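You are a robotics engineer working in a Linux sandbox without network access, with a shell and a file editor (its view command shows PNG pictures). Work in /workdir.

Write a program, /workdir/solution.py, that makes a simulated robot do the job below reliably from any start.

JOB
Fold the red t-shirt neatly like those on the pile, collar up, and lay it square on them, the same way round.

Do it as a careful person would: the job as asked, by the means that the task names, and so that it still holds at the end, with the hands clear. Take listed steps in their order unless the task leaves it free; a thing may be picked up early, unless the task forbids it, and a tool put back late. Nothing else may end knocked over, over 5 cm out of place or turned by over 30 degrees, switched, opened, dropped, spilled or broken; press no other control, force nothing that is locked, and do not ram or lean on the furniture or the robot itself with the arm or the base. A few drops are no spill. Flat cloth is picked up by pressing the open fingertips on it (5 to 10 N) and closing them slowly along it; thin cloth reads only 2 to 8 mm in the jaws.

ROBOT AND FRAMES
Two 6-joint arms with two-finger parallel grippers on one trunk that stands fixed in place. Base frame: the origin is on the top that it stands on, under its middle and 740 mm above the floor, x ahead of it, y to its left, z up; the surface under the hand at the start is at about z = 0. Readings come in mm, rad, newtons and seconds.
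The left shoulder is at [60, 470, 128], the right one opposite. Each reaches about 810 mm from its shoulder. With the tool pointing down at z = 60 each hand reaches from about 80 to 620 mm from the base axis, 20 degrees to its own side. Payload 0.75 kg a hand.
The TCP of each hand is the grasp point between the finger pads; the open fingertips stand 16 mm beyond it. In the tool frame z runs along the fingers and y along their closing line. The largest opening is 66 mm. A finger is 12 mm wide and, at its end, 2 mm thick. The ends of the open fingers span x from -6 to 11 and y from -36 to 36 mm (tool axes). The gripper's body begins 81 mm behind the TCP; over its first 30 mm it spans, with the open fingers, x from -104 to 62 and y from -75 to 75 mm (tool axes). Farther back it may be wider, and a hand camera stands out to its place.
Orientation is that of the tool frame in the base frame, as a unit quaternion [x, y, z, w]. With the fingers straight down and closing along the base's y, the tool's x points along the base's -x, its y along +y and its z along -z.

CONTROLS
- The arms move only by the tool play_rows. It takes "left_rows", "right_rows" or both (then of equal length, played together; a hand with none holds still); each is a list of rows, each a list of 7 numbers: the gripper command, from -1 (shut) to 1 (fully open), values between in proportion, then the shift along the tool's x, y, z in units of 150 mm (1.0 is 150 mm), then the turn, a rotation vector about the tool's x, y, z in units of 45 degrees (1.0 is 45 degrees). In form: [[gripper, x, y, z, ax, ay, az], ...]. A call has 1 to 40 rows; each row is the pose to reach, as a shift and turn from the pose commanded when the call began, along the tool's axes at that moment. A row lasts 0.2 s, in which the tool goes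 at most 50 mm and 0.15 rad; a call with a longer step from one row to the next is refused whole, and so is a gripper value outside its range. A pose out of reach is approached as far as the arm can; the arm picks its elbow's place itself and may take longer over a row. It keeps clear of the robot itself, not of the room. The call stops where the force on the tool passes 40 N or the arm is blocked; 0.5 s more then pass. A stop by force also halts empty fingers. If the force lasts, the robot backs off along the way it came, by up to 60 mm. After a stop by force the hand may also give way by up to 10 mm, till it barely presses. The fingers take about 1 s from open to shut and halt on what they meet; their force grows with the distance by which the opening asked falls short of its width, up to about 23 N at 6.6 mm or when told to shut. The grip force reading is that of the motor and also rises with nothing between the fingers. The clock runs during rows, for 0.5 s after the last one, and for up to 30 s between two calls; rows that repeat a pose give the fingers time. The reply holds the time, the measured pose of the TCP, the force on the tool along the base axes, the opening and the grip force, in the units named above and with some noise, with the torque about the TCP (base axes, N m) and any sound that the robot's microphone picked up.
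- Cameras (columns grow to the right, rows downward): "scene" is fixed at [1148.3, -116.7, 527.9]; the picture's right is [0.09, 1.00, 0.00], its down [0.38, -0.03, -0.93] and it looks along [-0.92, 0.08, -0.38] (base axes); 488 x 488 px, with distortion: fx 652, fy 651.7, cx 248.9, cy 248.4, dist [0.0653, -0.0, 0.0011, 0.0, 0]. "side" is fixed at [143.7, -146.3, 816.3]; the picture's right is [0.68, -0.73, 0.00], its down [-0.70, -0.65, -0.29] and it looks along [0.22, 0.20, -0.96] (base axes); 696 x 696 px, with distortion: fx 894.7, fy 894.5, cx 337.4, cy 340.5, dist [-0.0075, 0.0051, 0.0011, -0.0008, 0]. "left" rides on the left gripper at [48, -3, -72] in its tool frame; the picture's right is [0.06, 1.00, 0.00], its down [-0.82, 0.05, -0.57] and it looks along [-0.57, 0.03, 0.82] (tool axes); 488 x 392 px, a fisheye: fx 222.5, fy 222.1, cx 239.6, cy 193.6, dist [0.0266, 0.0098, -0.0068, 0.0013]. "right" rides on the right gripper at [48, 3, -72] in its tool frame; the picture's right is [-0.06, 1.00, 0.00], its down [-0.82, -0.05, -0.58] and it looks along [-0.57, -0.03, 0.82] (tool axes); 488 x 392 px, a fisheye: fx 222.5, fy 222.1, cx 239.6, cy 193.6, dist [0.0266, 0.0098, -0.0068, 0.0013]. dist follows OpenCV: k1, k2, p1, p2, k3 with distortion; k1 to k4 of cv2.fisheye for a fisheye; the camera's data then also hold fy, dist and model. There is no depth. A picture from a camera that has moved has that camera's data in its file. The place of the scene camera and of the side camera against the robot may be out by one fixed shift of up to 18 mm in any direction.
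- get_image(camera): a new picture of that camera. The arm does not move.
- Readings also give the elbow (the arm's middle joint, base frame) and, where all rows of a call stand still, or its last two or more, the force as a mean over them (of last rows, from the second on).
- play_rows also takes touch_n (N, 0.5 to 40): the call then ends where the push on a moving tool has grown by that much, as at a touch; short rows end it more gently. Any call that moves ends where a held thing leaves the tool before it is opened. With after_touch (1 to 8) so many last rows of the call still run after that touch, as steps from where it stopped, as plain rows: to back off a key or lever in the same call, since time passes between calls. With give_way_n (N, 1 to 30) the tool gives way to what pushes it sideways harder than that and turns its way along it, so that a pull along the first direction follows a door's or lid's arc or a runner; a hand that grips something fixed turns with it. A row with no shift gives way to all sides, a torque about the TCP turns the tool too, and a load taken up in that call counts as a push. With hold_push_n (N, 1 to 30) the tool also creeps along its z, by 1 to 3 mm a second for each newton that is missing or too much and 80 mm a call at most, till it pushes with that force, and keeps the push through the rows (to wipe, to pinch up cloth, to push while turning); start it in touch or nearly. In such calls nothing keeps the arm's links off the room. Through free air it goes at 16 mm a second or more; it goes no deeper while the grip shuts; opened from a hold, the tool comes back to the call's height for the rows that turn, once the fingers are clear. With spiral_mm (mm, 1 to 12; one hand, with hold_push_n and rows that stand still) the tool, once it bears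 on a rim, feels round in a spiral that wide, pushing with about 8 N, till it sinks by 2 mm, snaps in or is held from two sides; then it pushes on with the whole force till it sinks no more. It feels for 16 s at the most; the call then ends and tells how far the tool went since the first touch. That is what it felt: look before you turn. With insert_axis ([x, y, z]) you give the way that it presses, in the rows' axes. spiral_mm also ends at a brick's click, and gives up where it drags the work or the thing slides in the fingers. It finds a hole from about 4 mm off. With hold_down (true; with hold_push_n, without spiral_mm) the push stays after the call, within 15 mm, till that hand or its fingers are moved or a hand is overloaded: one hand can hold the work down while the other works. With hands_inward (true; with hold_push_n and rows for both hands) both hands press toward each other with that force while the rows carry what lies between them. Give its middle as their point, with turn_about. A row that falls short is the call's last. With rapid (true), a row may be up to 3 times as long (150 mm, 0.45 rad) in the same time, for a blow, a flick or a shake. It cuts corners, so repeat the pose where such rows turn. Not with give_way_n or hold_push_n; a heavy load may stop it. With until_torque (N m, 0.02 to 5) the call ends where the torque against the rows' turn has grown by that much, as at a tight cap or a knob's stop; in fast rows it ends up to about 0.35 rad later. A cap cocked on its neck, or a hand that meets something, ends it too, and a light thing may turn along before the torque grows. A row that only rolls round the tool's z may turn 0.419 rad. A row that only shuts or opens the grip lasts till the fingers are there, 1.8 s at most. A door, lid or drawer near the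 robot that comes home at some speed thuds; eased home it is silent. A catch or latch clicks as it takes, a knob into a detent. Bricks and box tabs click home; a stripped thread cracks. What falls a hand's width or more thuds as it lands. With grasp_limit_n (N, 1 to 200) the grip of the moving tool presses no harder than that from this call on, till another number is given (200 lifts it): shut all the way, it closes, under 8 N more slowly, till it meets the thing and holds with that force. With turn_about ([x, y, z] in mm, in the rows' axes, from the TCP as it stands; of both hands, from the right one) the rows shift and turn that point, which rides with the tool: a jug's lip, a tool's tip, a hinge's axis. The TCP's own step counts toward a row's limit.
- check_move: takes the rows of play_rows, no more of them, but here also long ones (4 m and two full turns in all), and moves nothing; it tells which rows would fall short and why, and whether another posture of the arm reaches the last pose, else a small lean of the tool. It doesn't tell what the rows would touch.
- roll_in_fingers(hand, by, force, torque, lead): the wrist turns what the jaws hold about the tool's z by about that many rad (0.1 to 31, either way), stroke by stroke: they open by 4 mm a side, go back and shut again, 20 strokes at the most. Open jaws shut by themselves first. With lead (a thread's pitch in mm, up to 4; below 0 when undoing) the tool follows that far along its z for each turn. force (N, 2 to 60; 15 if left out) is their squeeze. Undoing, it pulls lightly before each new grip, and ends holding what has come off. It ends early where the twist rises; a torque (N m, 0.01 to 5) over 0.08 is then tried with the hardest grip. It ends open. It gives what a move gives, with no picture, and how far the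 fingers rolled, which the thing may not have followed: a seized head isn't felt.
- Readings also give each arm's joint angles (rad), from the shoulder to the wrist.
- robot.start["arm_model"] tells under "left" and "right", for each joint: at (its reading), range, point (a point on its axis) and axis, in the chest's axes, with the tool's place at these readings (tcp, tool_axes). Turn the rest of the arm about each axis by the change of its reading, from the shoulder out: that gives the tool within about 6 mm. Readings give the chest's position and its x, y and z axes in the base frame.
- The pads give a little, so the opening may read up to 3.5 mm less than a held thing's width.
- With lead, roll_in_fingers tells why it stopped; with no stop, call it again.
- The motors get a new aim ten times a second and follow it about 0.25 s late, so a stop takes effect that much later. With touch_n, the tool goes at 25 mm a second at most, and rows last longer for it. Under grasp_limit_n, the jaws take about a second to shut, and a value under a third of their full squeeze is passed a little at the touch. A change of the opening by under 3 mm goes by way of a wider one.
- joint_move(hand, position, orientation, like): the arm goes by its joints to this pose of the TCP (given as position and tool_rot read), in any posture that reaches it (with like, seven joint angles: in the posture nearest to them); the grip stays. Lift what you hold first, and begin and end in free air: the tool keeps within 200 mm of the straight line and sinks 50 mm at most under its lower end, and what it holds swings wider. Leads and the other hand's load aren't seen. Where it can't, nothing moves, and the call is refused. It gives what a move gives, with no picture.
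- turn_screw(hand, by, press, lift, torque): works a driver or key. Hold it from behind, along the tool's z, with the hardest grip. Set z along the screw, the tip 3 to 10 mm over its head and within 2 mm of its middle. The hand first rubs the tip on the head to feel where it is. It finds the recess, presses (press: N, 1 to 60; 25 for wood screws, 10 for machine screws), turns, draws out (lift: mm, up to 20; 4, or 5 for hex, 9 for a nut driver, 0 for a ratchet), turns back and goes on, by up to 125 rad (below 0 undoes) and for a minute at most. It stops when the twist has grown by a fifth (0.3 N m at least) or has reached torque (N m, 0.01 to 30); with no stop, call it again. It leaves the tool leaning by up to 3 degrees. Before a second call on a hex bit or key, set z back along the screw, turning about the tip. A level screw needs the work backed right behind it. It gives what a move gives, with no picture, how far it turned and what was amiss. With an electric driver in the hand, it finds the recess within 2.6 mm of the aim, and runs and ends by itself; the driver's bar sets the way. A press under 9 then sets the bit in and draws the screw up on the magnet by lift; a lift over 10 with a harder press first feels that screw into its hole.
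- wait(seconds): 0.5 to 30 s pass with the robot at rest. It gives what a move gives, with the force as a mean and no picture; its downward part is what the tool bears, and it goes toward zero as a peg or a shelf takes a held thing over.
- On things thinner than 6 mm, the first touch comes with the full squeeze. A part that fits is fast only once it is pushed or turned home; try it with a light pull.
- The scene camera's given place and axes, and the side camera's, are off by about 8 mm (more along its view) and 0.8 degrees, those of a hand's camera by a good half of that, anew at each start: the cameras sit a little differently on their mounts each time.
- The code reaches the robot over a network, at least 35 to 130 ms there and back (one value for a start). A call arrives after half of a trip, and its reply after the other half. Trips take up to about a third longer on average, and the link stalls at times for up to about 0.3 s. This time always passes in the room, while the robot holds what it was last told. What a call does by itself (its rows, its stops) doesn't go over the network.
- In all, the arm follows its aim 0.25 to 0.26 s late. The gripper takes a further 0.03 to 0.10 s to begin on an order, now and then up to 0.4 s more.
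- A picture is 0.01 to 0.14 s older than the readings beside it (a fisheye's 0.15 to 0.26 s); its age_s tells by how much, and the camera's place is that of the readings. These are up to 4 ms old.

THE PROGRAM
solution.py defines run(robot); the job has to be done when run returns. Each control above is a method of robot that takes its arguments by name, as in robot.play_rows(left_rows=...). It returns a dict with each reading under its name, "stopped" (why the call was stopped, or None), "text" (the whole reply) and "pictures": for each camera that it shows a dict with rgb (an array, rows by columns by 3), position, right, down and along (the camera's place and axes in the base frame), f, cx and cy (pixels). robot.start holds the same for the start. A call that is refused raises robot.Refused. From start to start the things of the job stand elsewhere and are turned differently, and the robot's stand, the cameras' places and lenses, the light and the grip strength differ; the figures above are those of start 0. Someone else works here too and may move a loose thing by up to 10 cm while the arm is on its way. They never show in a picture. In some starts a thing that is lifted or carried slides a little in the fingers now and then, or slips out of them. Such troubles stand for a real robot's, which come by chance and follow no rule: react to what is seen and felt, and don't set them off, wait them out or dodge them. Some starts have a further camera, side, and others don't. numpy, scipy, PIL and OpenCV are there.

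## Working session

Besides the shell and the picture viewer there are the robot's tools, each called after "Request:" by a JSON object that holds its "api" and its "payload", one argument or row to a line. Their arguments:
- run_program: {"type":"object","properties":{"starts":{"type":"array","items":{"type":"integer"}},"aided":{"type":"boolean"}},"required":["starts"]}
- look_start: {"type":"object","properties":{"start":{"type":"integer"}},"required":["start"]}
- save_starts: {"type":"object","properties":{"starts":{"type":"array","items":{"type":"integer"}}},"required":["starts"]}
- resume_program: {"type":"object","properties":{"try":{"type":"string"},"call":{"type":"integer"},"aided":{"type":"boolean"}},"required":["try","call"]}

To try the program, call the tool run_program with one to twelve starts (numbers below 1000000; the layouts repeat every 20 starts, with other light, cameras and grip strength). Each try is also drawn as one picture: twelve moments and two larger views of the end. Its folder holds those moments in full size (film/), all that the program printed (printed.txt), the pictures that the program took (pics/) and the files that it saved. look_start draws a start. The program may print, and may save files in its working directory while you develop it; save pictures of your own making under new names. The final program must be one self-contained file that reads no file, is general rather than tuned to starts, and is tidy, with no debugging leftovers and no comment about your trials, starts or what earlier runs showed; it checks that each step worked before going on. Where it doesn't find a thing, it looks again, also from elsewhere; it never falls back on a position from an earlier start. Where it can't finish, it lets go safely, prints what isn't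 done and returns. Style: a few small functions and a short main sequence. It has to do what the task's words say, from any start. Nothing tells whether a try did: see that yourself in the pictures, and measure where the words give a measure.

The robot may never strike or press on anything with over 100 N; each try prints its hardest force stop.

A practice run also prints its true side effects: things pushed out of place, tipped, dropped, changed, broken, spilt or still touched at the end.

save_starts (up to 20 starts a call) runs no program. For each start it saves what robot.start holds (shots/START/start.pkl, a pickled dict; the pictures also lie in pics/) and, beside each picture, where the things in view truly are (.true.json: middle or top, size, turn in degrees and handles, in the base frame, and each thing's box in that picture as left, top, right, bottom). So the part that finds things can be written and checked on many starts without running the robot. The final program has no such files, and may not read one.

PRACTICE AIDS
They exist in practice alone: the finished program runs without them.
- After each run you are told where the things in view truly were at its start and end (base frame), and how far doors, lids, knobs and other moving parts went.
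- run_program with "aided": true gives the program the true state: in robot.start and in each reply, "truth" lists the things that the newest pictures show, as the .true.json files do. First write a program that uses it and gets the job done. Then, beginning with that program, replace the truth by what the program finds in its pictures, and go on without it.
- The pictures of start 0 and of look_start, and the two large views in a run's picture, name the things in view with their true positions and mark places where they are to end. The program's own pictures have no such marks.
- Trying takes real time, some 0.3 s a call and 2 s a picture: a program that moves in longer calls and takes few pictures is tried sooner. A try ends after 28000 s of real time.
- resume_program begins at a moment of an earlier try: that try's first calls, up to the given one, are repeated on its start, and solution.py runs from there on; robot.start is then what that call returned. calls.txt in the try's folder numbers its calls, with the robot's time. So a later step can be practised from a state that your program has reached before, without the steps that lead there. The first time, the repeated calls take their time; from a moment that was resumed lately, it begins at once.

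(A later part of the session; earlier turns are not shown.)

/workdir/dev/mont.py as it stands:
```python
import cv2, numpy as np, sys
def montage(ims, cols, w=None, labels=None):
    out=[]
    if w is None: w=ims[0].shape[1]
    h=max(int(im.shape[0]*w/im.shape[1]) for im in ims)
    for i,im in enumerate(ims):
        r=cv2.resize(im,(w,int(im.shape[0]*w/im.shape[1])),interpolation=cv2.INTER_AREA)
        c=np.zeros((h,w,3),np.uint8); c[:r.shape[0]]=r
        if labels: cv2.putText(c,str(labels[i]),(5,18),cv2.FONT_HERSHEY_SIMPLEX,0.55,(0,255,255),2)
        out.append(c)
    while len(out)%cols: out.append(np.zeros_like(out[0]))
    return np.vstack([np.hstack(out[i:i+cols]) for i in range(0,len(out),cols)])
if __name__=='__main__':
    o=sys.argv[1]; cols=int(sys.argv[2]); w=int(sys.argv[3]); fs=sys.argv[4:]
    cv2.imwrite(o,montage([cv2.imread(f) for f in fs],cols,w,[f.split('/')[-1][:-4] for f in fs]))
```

View /workdir/view/all_scene.png

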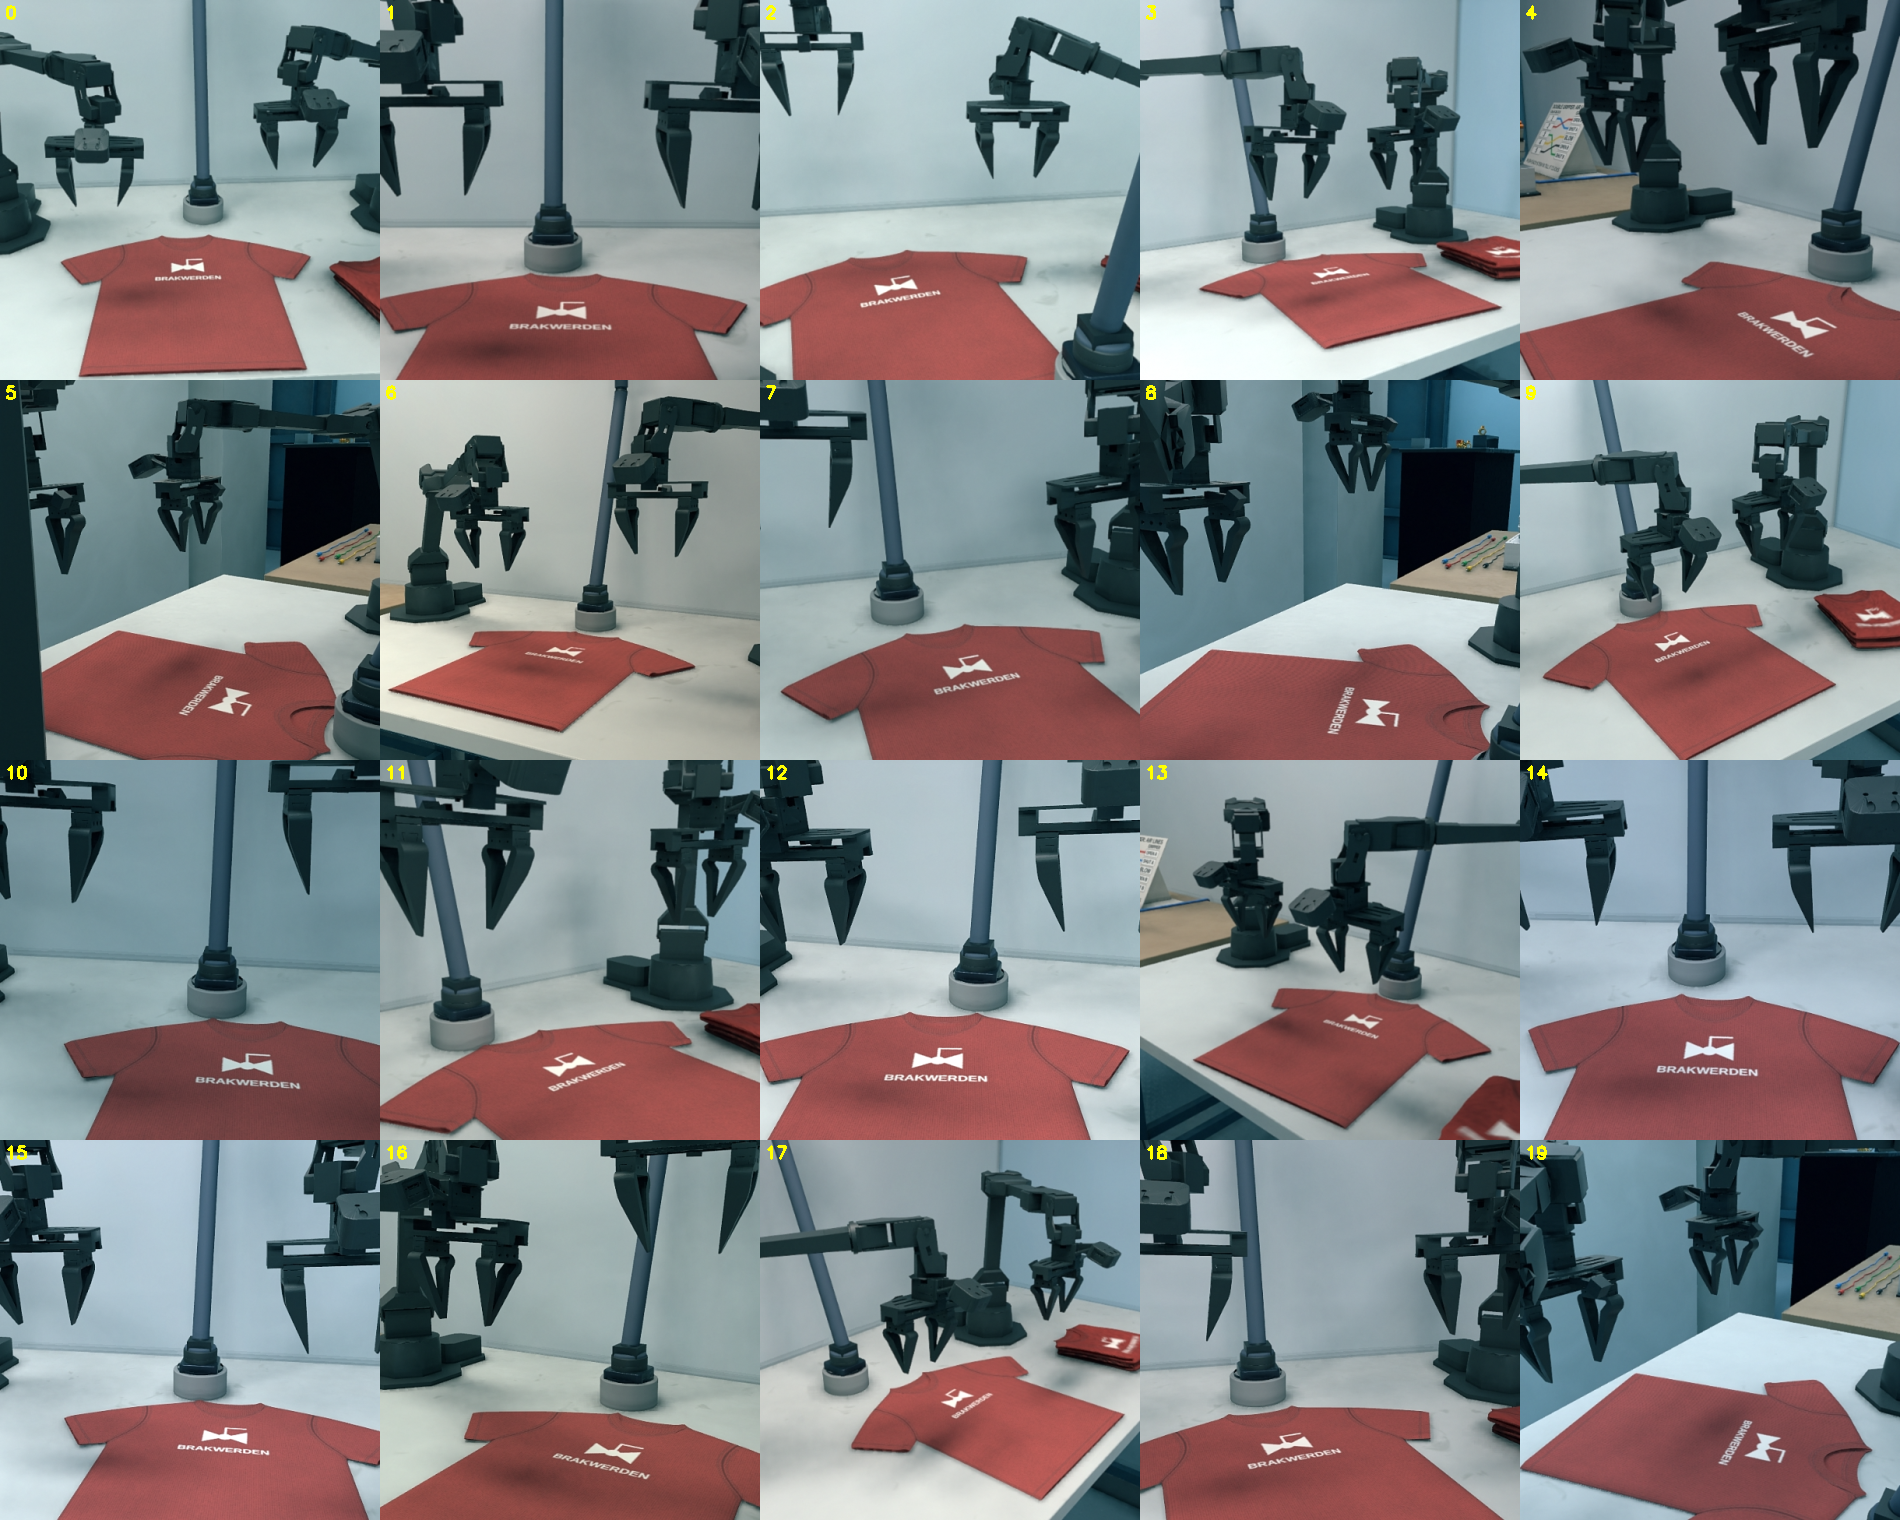

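View /workdir/view/all_side.png

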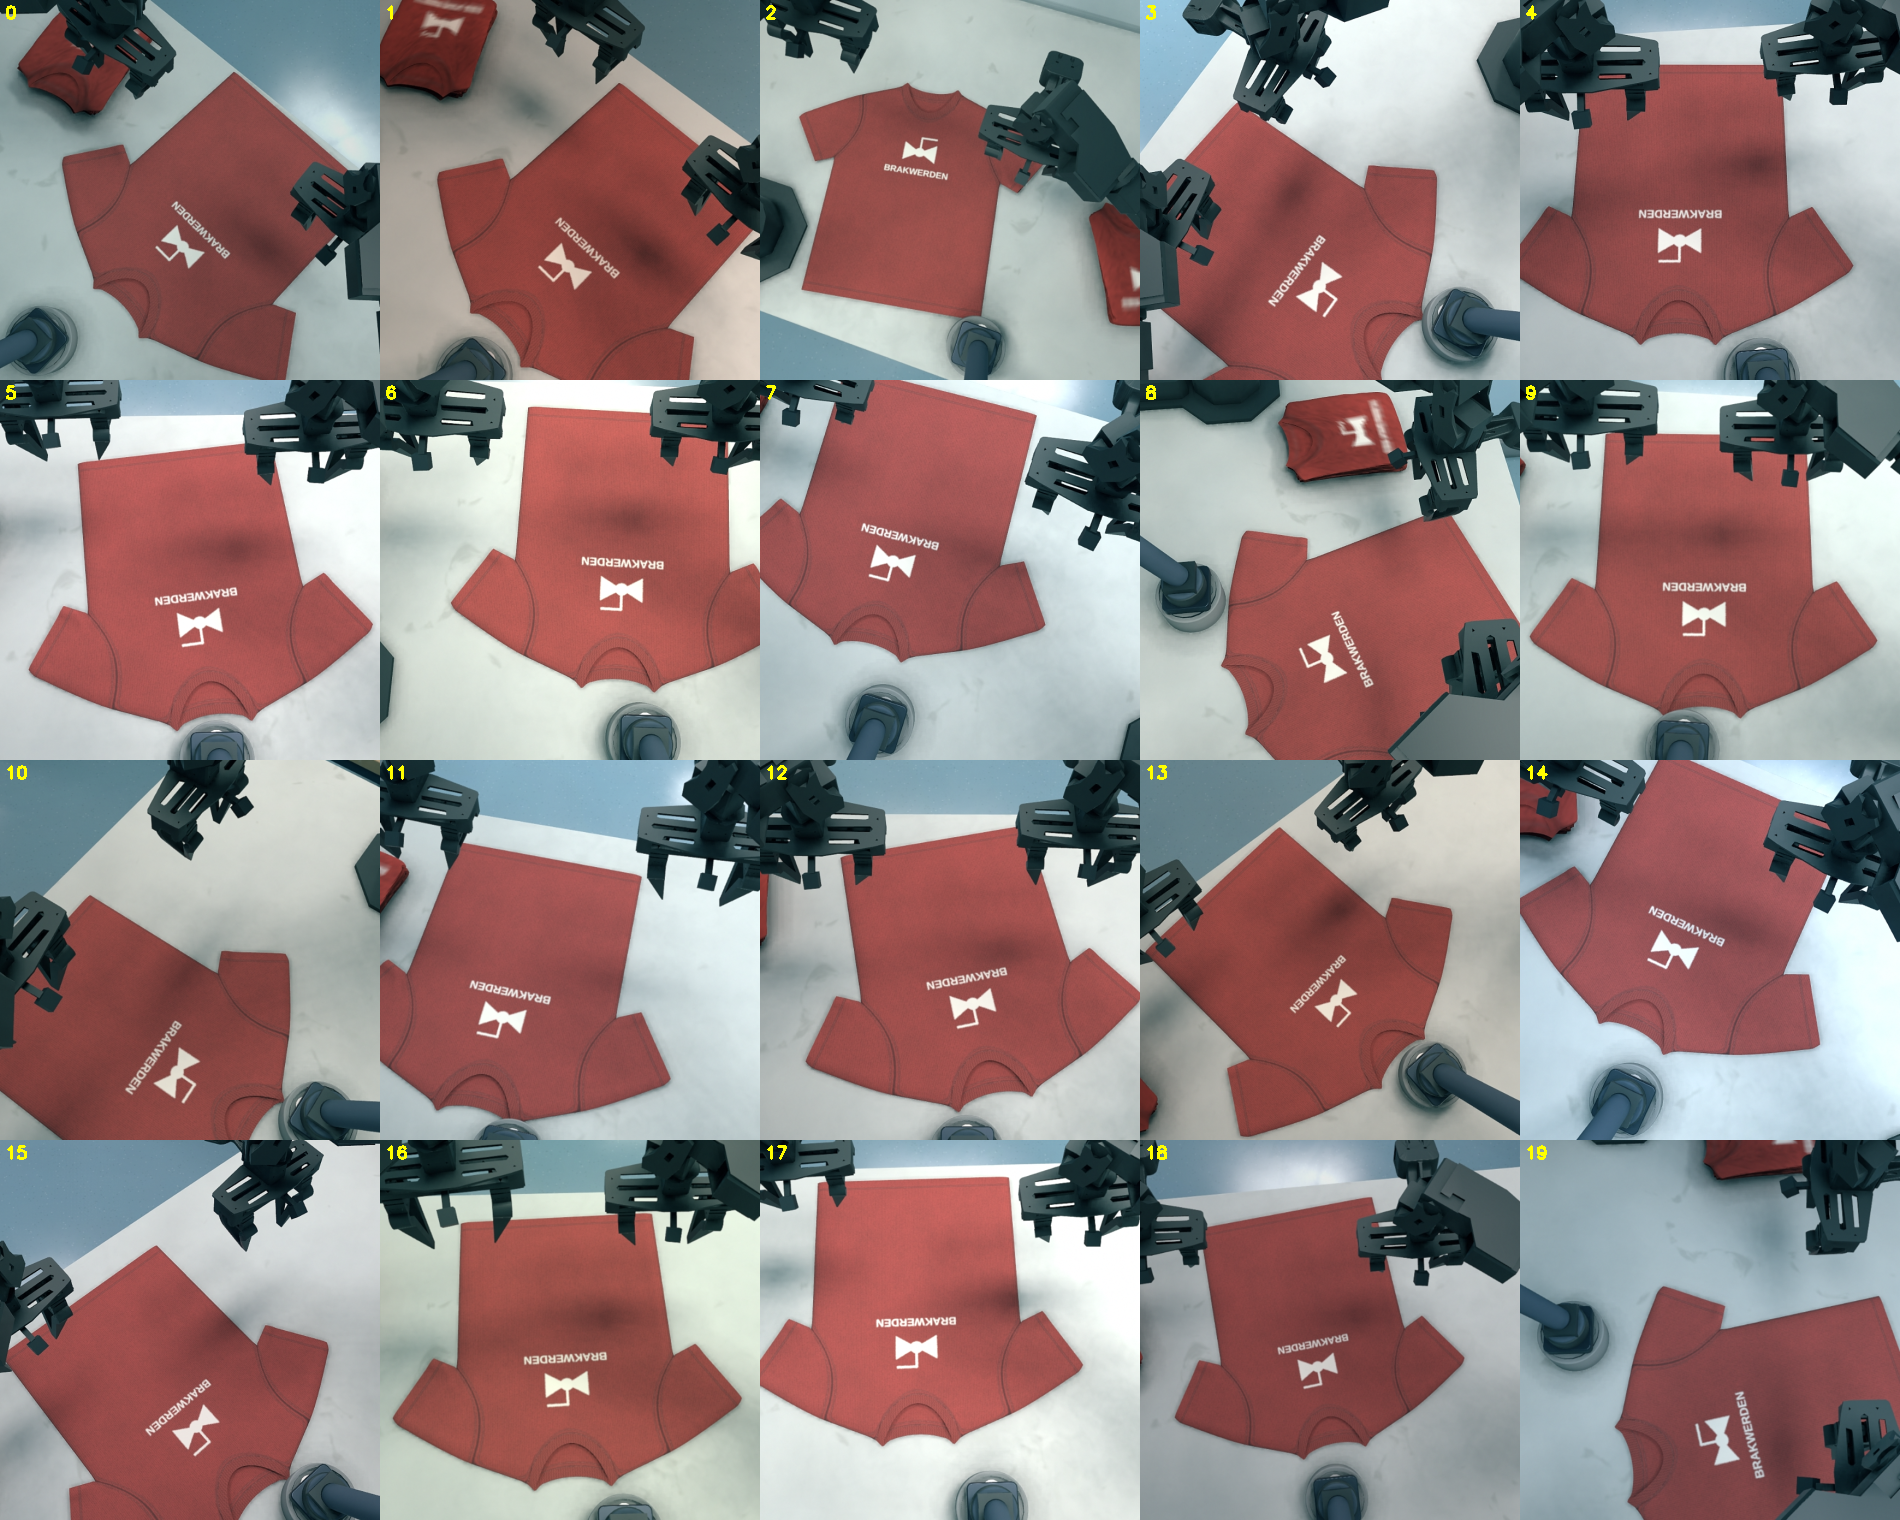

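```bash
cd /workdir; cat > dev/lib.py <<'E'
import numpy as np, cv2, time, pickle
from scipy.spatial.transform import Rotation as Rot
DOWN = Rot.from_matrix(np.diag([-1., 1., -1.]))
HANDS = ('left', 'right')
def down(yaw=0., lean=(0, 0)):
    """yaw in deg about base z; lean: horizontal vector (deg) toward which the fingertips point"""
    lx, ly = np.radians(lean)
    return Rot.from_rotvec([ly, -lx, 0]) * Rot.from_euler('z', yaw, degrees=True) * DOWN
class Bot:
    def __init__(s, robot):
        s.r = robot; s.last = robot.start
        s.cmd = {h: s.pose(h) for h in HANDS}
        s.grip = {h: (1.0 if s.last[h+'_grip_width'] > 30 else -1.0) for h in HANDS}
        s.t0 = time.time()
    def pose(s, h):
        return np.array(s.last[h+'_position'], float), Rot.from_quat(s.last[h+'_tool_rot'])
    def show(s, tag):
        o = '%-10s t=%.1f real=%.0f' % (tag, s.last['t'], time.time()-s.t0)
        for h in HANDS:
            p, R = s.pose(h)
            o += ' | %s p=%s e=%s F=%s w=%.1f g=%.1f' % (h[0], p.round(1), (p-s.cmd[h][0]).round(1), s.last[h+'_force'], s.last[h+'_grip_width'], s.last[h+'_finger_force'])
        print(o, s.last['stopped'] or '')
    def play(s, paths, tag='', **kw):
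        """paths: hand -> list of (p,R,g)"""
        n = len(next(iter(paths.values())))
        for i in range(0, n, 40):
            a = {}
            for h, P in paths.items():
                p0, R0 = s.cmd[h]
                a[h+'_rows'] = [[float(g)] + list(map(float, R0.inv().apply(p-p0)/150)) + list(map(float, (R0.inv()*R).as_rotvec()/(np.pi/4))) for p, R, g in P[i:i+40]]
            s.last = s.r.play_rows(**a, **kw)
            for h, P in paths.items():
                p, R, g = P[i:i+40][-1]; s.cmd[h] = (np.array(p, float), R); s.grip[h] = g
            s.show(tag)
            if s.last['stopped'] or 'hold_push_n' in kw:
                for h in paths: s.cmd[h] = s.pose(h)
                if s.last['stopped']: break
        return s.last
    def move(s, goals, step=35., n=None, hold=0, tag='move', **kw):
        """goals: hand -> list of waypoints (p,R,g) (None keeps) or one"""
        goals = {h: (g if isinstance(g, list) else [g]) for h, g in goals.items()}
        cur = {h: (s.cmd[h][0], s.cmd[h][1], s.grip[h]) for h in goals}
        paths = {h: [] for h in goals}
        for k in range(len(next(iter(goals.values())))):
            nxt = {}
            m = 1
            for h in goals:
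                w = list(goals[h][k]) + [None]*3
                nxt[h] = tuple(cur[h][j] if w[j] is None else (np.array(w[j], float) if j == 0 else w[j]) for j in range(3))
                m = max(m, np.linalg.norm(nxt[h][0]-cur[h][0])/step, (cur[h][1].inv()*nxt[h][1]).magnitude()/0.14)
            m = max(int(np.ceil(m)), n or 1)
            for h in goals:
                (p0, R0, g0), (p1, R1, g1) = cur[h], nxt[h]
                rv = (R0.inv()*R1).as_rotvec()
                paths[h] += [(p0+(p1-p0)*i/m, R0*Rot.from_rotvec(rv*i/m), g0+(g1-g0)*i/m) for i in range(1, m+1)]
            cur = nxt
        for h in goals: paths[h] += [paths[h][-1]]*hold
        return s.play(paths, tag, **kw)
    def pic(s, *cams):
        out = []
        for c in cams:
            r = s.r.get_image(camera=c); out.append(r['pictures'][c])
        return out
E
cat > dev/mk.sh <<'E'
#!/bin/bash
cat /workdir/dev/lib.py "$@" > /workdir/solution.py
E
chmod +x dev/mk.sh
cat > dev/e1.py <<'E'
def run(robot):
    b = Bot(robot)
    r = b.move({'left': ([400, 313, 200], down(0, (-25, 0))), 'right': ([350, -120, 300], down(0, (-25, 0)))})
    print(r['text']); print(r.keys(), r['pictures'].keys())
    b.pic('left', 'right')
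    b.show('pics')
    b.move({'left': ([340, 40, 50], down(0)), 'right': ([340, -300, 300], down(0))})
    r = b.move({'left': ([340, 40, 0], None)}, step=5, touch_n=4)
    print(r['text'])
    r = b.move({'left': (None, None, 1)}, n=4, hold_push_n=7)
    print(r['text'])
    b.pic('left')
    r = b.move({'left': (None, None, -1)}, n=12, hold=3, hold_push_n=7)
    print(r['text'])
    b.pic('left', 'scene')
    r = b.move({'left': ([340, 40, 100], None)}, step=15)
    b.pic('left', 'scene', 'side')
    r = b.move({'left': ([340, 40, 200], None)}, step=15)
    b.pic('left', 'scene', 'side')
    b.show('end')
E
dev/mk.sh dev/e1.py
```

```text
(no output)
```

Request:
{"api": "run_program", "payload": {
  "starts": [0],
  "aided": true
}}

```text
start 0: the program ran to its end; ended at 24 s after 18 calls; force stops 0; side effects: lw tee is still touched; picture: runs/002_start0/film.png
truly, at the start (base frame, mm): red t-shirt middle [323.0, -59.0, 2.0], its own corners (two of the hem, then the upper outer ends) [[548.0, -234.0, 2.0], [560.0, 99.0, 2.0], [217.0, 198.0, 3.0], [199.0, -307.0, 3.0]], the middle of its top edge [120.0, -51.0, 2.0], 100% lying open; folded red t-shirt middle [392.0, 313.0, 31.0], turned 102.0 degrees; folded red t-shirt middle [389.0, 315.0, 10.0], turned 99.0 degrees
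truly, at the end (base frame, mm): red t-shirt middle [332.0, 16.0, 56.0], its own corners (two of the hem, then the upper outer ends) [[477.0, -88.0, 2.0], [350.0, 137.0, 2.0], [338.0, 84.0, 1.0], [257.0, -169.0, 2.0]], the middle of its top edge [218.0, 75.0, 5.0], 42% lying open; folded red t-shirt middle [392.0, 313.0, 31.0], turned 102.0 degrees; folded red t-shirt middle [389.0, 315.0, 10.0], turned 99.0 degrees
 e=[  2.2 -21.2 -25.4] F=[1.3, 0.5, 2.4] w=65.8 g=0.0 
t: 8.7
left_position: [344.5, 2.9, 19.4]
left_tool_rot: [0.002, 0.999, -0.01, 0.042]
left_force: [0.3, -0.4, 11.5]
left_mean force: [-1.21, 1.4, 4.75]
left_wrist_torque: [0.48, 0.24, 0.05]
left_grip_width: 66.0
left_finger_force: 0.1
left_joint angles: [1.047, 0.752, 0.0, 1.117, -0.066, 1.215, 1.063]
left_elbow: [185.4, 255.4, 306.8]
right_position: [342.2, -321.2, 274.6]
right_tool_rot: [-0.002, 0.999, 0.0, 0.05]
right_force: [1.3, 0.5, 2.4]
right_mean force: [1.73, 0.65, 1.53]
right_wrist_torque: [-0.02, 0.09, 0.01]
right_grip_width: 65.8
right_finger_force: 0.0
right_joint angles: [0.517, -0.182, 0.0, 1.62, -0.049, 1.616, 0.506]
right_elbow: [62.3, -467.4, 432.2]
left joints allow a turn about the tool's z of: [4.014, -1.92]
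chest position: [0.1, -0.1, 127.8]
chest axes: [[1.0, 0.0, 0.0001], [0.0, 1.0, 0.0], [-0.0001, 0.0, 1.0]]
move       t=19.4 real=69 | l p=[346.4   2.9  19.2] e=[ 1.9  0.  -0.2] F=[0.2, -0.6, 8.7] w=5.8 g=4.5 | r p=[ 342.2 -321.4  274.5] e=[  2.2 -21.4 -25.5] F=[1.3, 0.3, 1.0] w=65.8 g=0.2 
t: 19.4
left_position: [346.4, 2.9, 19.2]
left_tool_rot: [0.003, 0.999, -0.012, 0.044]
left_force: [0.2, -0.6, 8.7]
left_mean force: [-1.89, 3.61, 8.86]
left_wrist_torque: [-0.02, 0.06, 0.01]
left_grip_width: 5.8
left_finger_force: 4.5
left_joint angles: [1.044, 0.75, 0.0, 1.121, -0.068, 1.206, 1.059]
left_elbow: [187.9, 256.7, 307.1]
right_position: [342.2, -321.4, 274.5]
right_tool_rot: [-0.002, 0.999, 0.0, 0.051]
right_force: [1.3, 0.3, 1.0]
right_mean force: [1.33, 0.56, 1.01]
right_wrist_torque: [-0.01, 0.12, 0.0]
right_grip_width: 65.8
right_finger_force: 0.2
right_joint angles: [0.517, -0.183, 0.0, 1.621, -0.049, 1.614, 0.506]
right_elbow: [62.3, -467.4, 432.2]
left joints allow a turn about the tool's z of: [4.014, -1.92]
chest position: [0.1, -0.1, 127.8]
chest axes: [[1.0, 0.0, 0.0001], [0.0, 1.0, 0.0], [-0.0001, 0.0, 1.0]]
move       t=21.6 real=86 | l p=[338.   40.3  81.4] e=[ -2.    0.3 -18.6] F=[5.5, -8.6, -2.2] w=5.5 g=3.2 | r p=[ 342.2 -321.4  274.4] e=[  2.2 -21.4 -25.6] F=[1.6, -0.2, 0.9] w=65.8 g=0.1 
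move       t=24.0 real=106 | l p=[339.7  40.5 185.2] e=[ -0.3   0.5 -14.8] F=[-2.5, 3.7, -3.6] w=5.6 g=3.1 | r p=[ 342.2 -321.4  274.5] e=[  2.2 -21.4 -25.5] F=[1.0, 0.5, 0.3] w=65.8 g=0.0 
end        t=24.0 real=112 | l p=[339.7  40.5 185.2] e=[ -0.3   0.5 -14.8] F=[-2.5, 3.7, -3.6] w=5.6 g=3.1 | r p=[ 342.2 -321.4  274.5] e=[  2.2 -21.4 -25.5] F=[1.0, 0.5, 0.3] w=65.8 g=0.0
```

```bash
cd /workdir; ls runs/002_start0 runs/002_start0/*/; cat runs/002_start0/calls.txt; grep -E '^(move|pics|dict|end)' runs/002_start0/printed.txt; sed -n 2,30p runs/002_start0/printed.txt
```

```text
runs/002_start0:
calls.txt
film
film.png
pics
printed.txt
solution.py

runs/002_start0/film/:
00_0s.png
01_7s.png
02_7s.png
03_19s.png
04_19s.png
05_20s.png
06_20s.png
07_22s.png
08_22s.png
09_24s.png
10_24s.png
11_24s.png

runs/002_start0/pics/:
000_left.json
000_left.png
000_right.json
000_right.png
000_scene.json
000_scene.png
000_side.json
000_side.png
002_left.json
002_left.png
003_right.json
003_right.png
008_left.json
008_left.png
011_left.json
011_left.png
012_scene.json
012_scene.png
014_left.json
014_left.png
015_scene.json
015_scene.png
016_side.json
016_side.png
018_left.json
018_left.png
019_scene.json
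019_scene.png
020_side.json
020_side.png
1 1.6 s play_rows
2 1.7 s get_image
3 1.9 s get_image
4 4.5 s play_rows
5 7.2 s play_rows
6 8.7 s play_rows
7 8.8 s get_image
8 19.4 s play_rows
9 19.6 s get_image
10 19.7 s get_image
11 21.6 s play_rows
12 21.7 s get_image
13 21.8 s get_image
14 21.9 s get_image
15 24.0 s play_rows
16 24.1 s get_image
17 24.3 s get_image
18 24.4 s get_image
move       t=1.6 real=1 | l p=[388.4 283.3 212.4] e=[-11.6 -29.7  12.4] F=[-0.3, 1.3, 1.6] w=66.0 g=0.1 | r p=[ 355.2 -141.9  277.6] e=[  5.2 -21.9 -22.4] F=[-9.4, -7.9, -6.8] w=65.8 g=0.0 
dict_keys(['stopped', 'text', 't', 'left_position', 'left_tool_rot', 'left_force', 'left_wrist_torque', 'left_grip_width', 'left_finger_force', 'left_joint angles', 'left_elbow', 'right_position', 'right_tool_rot', 'right_force', 'right_wrist_torque', 'right_grip_width', 'right_finger_force', 'right_joint angles', 'right_elbow', 'right hand out of reach, approached as far as the arm can', "left joints allow a turn about the tool's z of", "right joints allow a turn about the tool's z of", 'chest position', 'chest axes', 'truth', 'pictures']) dict_keys([])
pics       t=1.6 real=3 | l p=[388.4 283.3 212.4] e=[-11.6 -29.7  12.4] F=[-0.3, 1.3, 1.6] w=66.0 g=0.1 | r p=[ 355.2 -141.9  277.6] e=[  5.2 -21.9 -22.4] F=[-9.4, -7.9, -6.8] w=65.8 g=0.0 
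move       t=4.5 real=4 | l p=[337.9  11.1  54.7] e=[ -2.1 -28.9   4.7] F=[-4.0, 8.5, 0.3] w=66.0 g=0.0 | r p=[ 342.5 -321.   275.1] e=[  2.5 -21.  -24.9] F=[5.9, 2.6, 3.7] w=65.8 g=0.0 
move       t=7.2 real=9 | l p=[342.7   6.1  19.6] e=[  2.7 -33.9  19.6] F=[-1.3, 2.8, 1.3] w=66.0 g=0.1 | r p=[ 342.3 -321.2  274.7] e=[  2.3 -21.2 -25.3] F=[2.0, 1.9, 1.2] w=65.8 g=0.1 stopped in row 10 (left hand): the force on the tool changed by as much as was asked; the commanded pose now lies on the row's line, as far along as the tool got
move       t=8.7 real=17 | l p=[344.5   2.9  19.4] e=[ 1.8 -3.2 -0.2] F=[0.3, -0.4, 11.5] w=66.0 g=0.1 | r p=[ 342.2 -321.2  274.6] e=[  2.2 -21.2 -25.4] F=[1.3, 0.5, 2.4] w=65.8 g=0.0 
move       t=19.4 real=69 | l p=[346.4   2.9  19.2] e=[ 1.9  0.  -0.2] F=[0.2, -0.6, 8.7] w=5.8 g=4.5 | r p=[ 342.2 -321.4  274.5] e=[  2.2 -21.4 -25.5] F=[1.3, 0.3, 1.0] w=65.8 g=0.2 
move       t=21.6 real=86 | l p=[338.   40.3  81.4] e=[ -2.    0.3 -18.6] F=[5.5, -8.6, -2.2] w=5.5 g=3.2 | r p=[ 342.2 -321.4  274.4] e=[  2.2 -21.4 -25.6] F=[1.6, -0.2, 0.9] w=65.8 g=0.1 
move       t=24.0 real=106 | l p=[339.7  40.5 185.2] e=[ -0.3   0.5 -14.8] F=[-2.5, 3.7, -3.6] w=5.6 g=3.1 | r p=[ 342.2 -321.4  274.5] e=[  2.2 -21.4 -25.5] F=[1.0, 0.5, 0.3] w=65.8 g=0.0 
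end        t=24.0 real=112 | l p=[339.7  40.5 185.2] e=[ -0.3   0.5 -14.8] F=[-2.5, 3.7, -3.6] w=5.6 g=3.1 | r p=[ 342.2 -321.4  274.5] e=[  2.2 -21.4 -25.5] F=[1.0, 0.5, 0.3] w=65.8 g=0.0 
t: 1.6
left_position: [388.4, 283.3, 212.4]
left_tool_rot: [-0.002, 0.984, -0.006, -0.176]
left_force: [-0.3, 1.3, 1.6]
left_wrist_torque: [-0.03, -0.11, 0.02]
left_grip_width: 66.0
left_finger_force: 0.1
left_joint angles: [0.433, 0.274, 0.0, 1.3, 0.166, 1.883, 0.464]
left_elbow: [186.1, 412.6, 402.0]
right_position: [355.2, -141.9, 277.6]
right_tool_rot: [0.001, 0.988, 0.003, -0.157]
right_force: [-9.4, -7.9, -6.8]
right_wrist_torque: [0.46, -0.53, -0.21]
right_grip_width: 65.8
right_finger_force: 0.0
right_joint angles: [0.74, 0.545, 0.0, 0.639, 0.265, 2.175, 0.869]
right_elbow: [210.6, -331.8, 355.9]
right hand out of reach, approached as far as the arm can: row 5 (row 5: joint 5 at its end (1 is at the shoulder); short by 11.0 mm and 0.035 rad)
left joints allow a turn about the tool's z of: [3.491, -2.443]
right joints allow a turn about the tool's z of: [2.094, -3.84]
chest position: [0.1, -0.1, 127.8]
chest axes: [[1.0, 0.0, 0.0], [0.0, 1.0, 0.0], [0.0, 0.0, 1.0]]
dict_keys(['stopped', 'text', 't', 'left_position', 'left_tool_rot', 'left_force', 'left_wrist_torque', 'left_grip_width', 'left_finger_force', 'left_joint angles', 'left_elbow', 'right_position', 'right_tool_rot', 'right_force', 'right_wrist_torque', 'right_grip_width', 'right_finger_force', 'right_joint angles', 'right_elbow', 'right hand out of reach, approached as far as the arm can', "left joints allow a turn about the tool's z of", "right joints allow a turn about the tool's z of", 'chest position', 'chest axes', 'truth', 'pictures']) dict_keys([])
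pics       t=1.6 real=3 | l p=[388.4 283.3 212.4] e=[-11.6 -29.7  12.4] F=[-0.3, 1.3, 1.6] w=66.0 g=0.1 | r p=[ 355.2 -141.9  277.6] e=[  5.2 -21.9 -22.4] F=[-9.4, -7.9, -6.8] w=65.8 g=0.0 
move       t=4.5 real=4 | l p=[337.9  11.1  54.7] e=[ -2.1 -28.9   4.7] F=[-4.0, 8.5, 0.3] w=66.0 g=0.0 | r p=[ 342.5 -321.   275.1] e=[  2.5 -21.  -24.9] F=[5.9, 2.6, 3.7] w=65.8 g=0.0 
move       t=7.2 real=9 | l p=[342.7   6.1  19.6] e=[  2.7 -33.9  19.6] F=[-1.3, 2.8, 1.3] w=66.0 g=0.1 | r p=[ 342.3 -321.2  274.7] e=[  2.3 -21.2 -25.3] F=[2.0, 1.9, 1.2] w=65.8 g=0.1 stopped in row 10 (left hand): the force on the tool changed by as much as was asked; the commanded pose now lies on the row's line, as far along as the tool got
t: 7.2
left_position: [342.7, 6.1, 19.6]
left_tool_rot: [0.001, 0.999, -0.002, 0.038]
```

View /workdir/runs/002_start0/film.png

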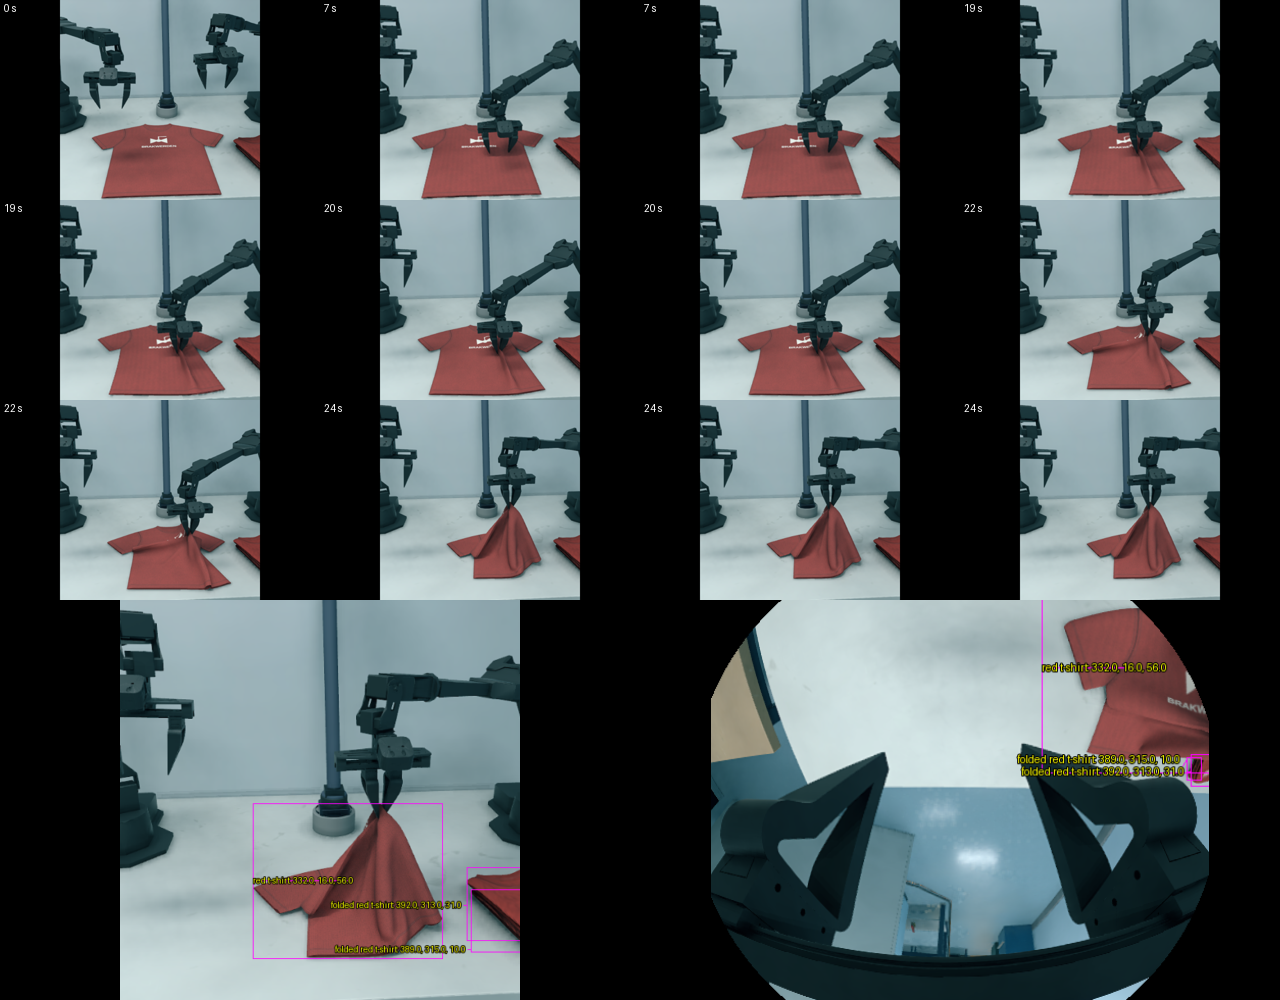

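```bash
cd /workdir; P=runs/002_start0/pics; python3 dev/mont.py view/a.png 3 640 $P/002_left.png $P/003_right.png $P/008_left.png $P/011_left.png $P/014_left.png $P/016_side.png; python3 - <<'E'
import cv2,numpy as np
a=cv2.imread('/workdir/shots/8/pics/000_side.png')[0:220,230:530]
b=cv2.imread('/workdir/shots/9/pics/000_scene.png')[250:360,338:488]
c=cv2.imread('/workdir/runs/002_start0/pics/002_left.png')[0:220,130:430]
d=cv2.imread('/workdir/shots/17/pics/000_scene.png')[220:330,338:488]
r=[cv2.resize(x,(750,550),interpolation=cv2.INTER_CUBIC) for x in (a,b,c,d)]
cv2.imwrite('/workdir/view/b.png',np.vstack([np.hstack(r[:2]),np.hstack(r[2:])]))
E
```

```text
(no output)
```

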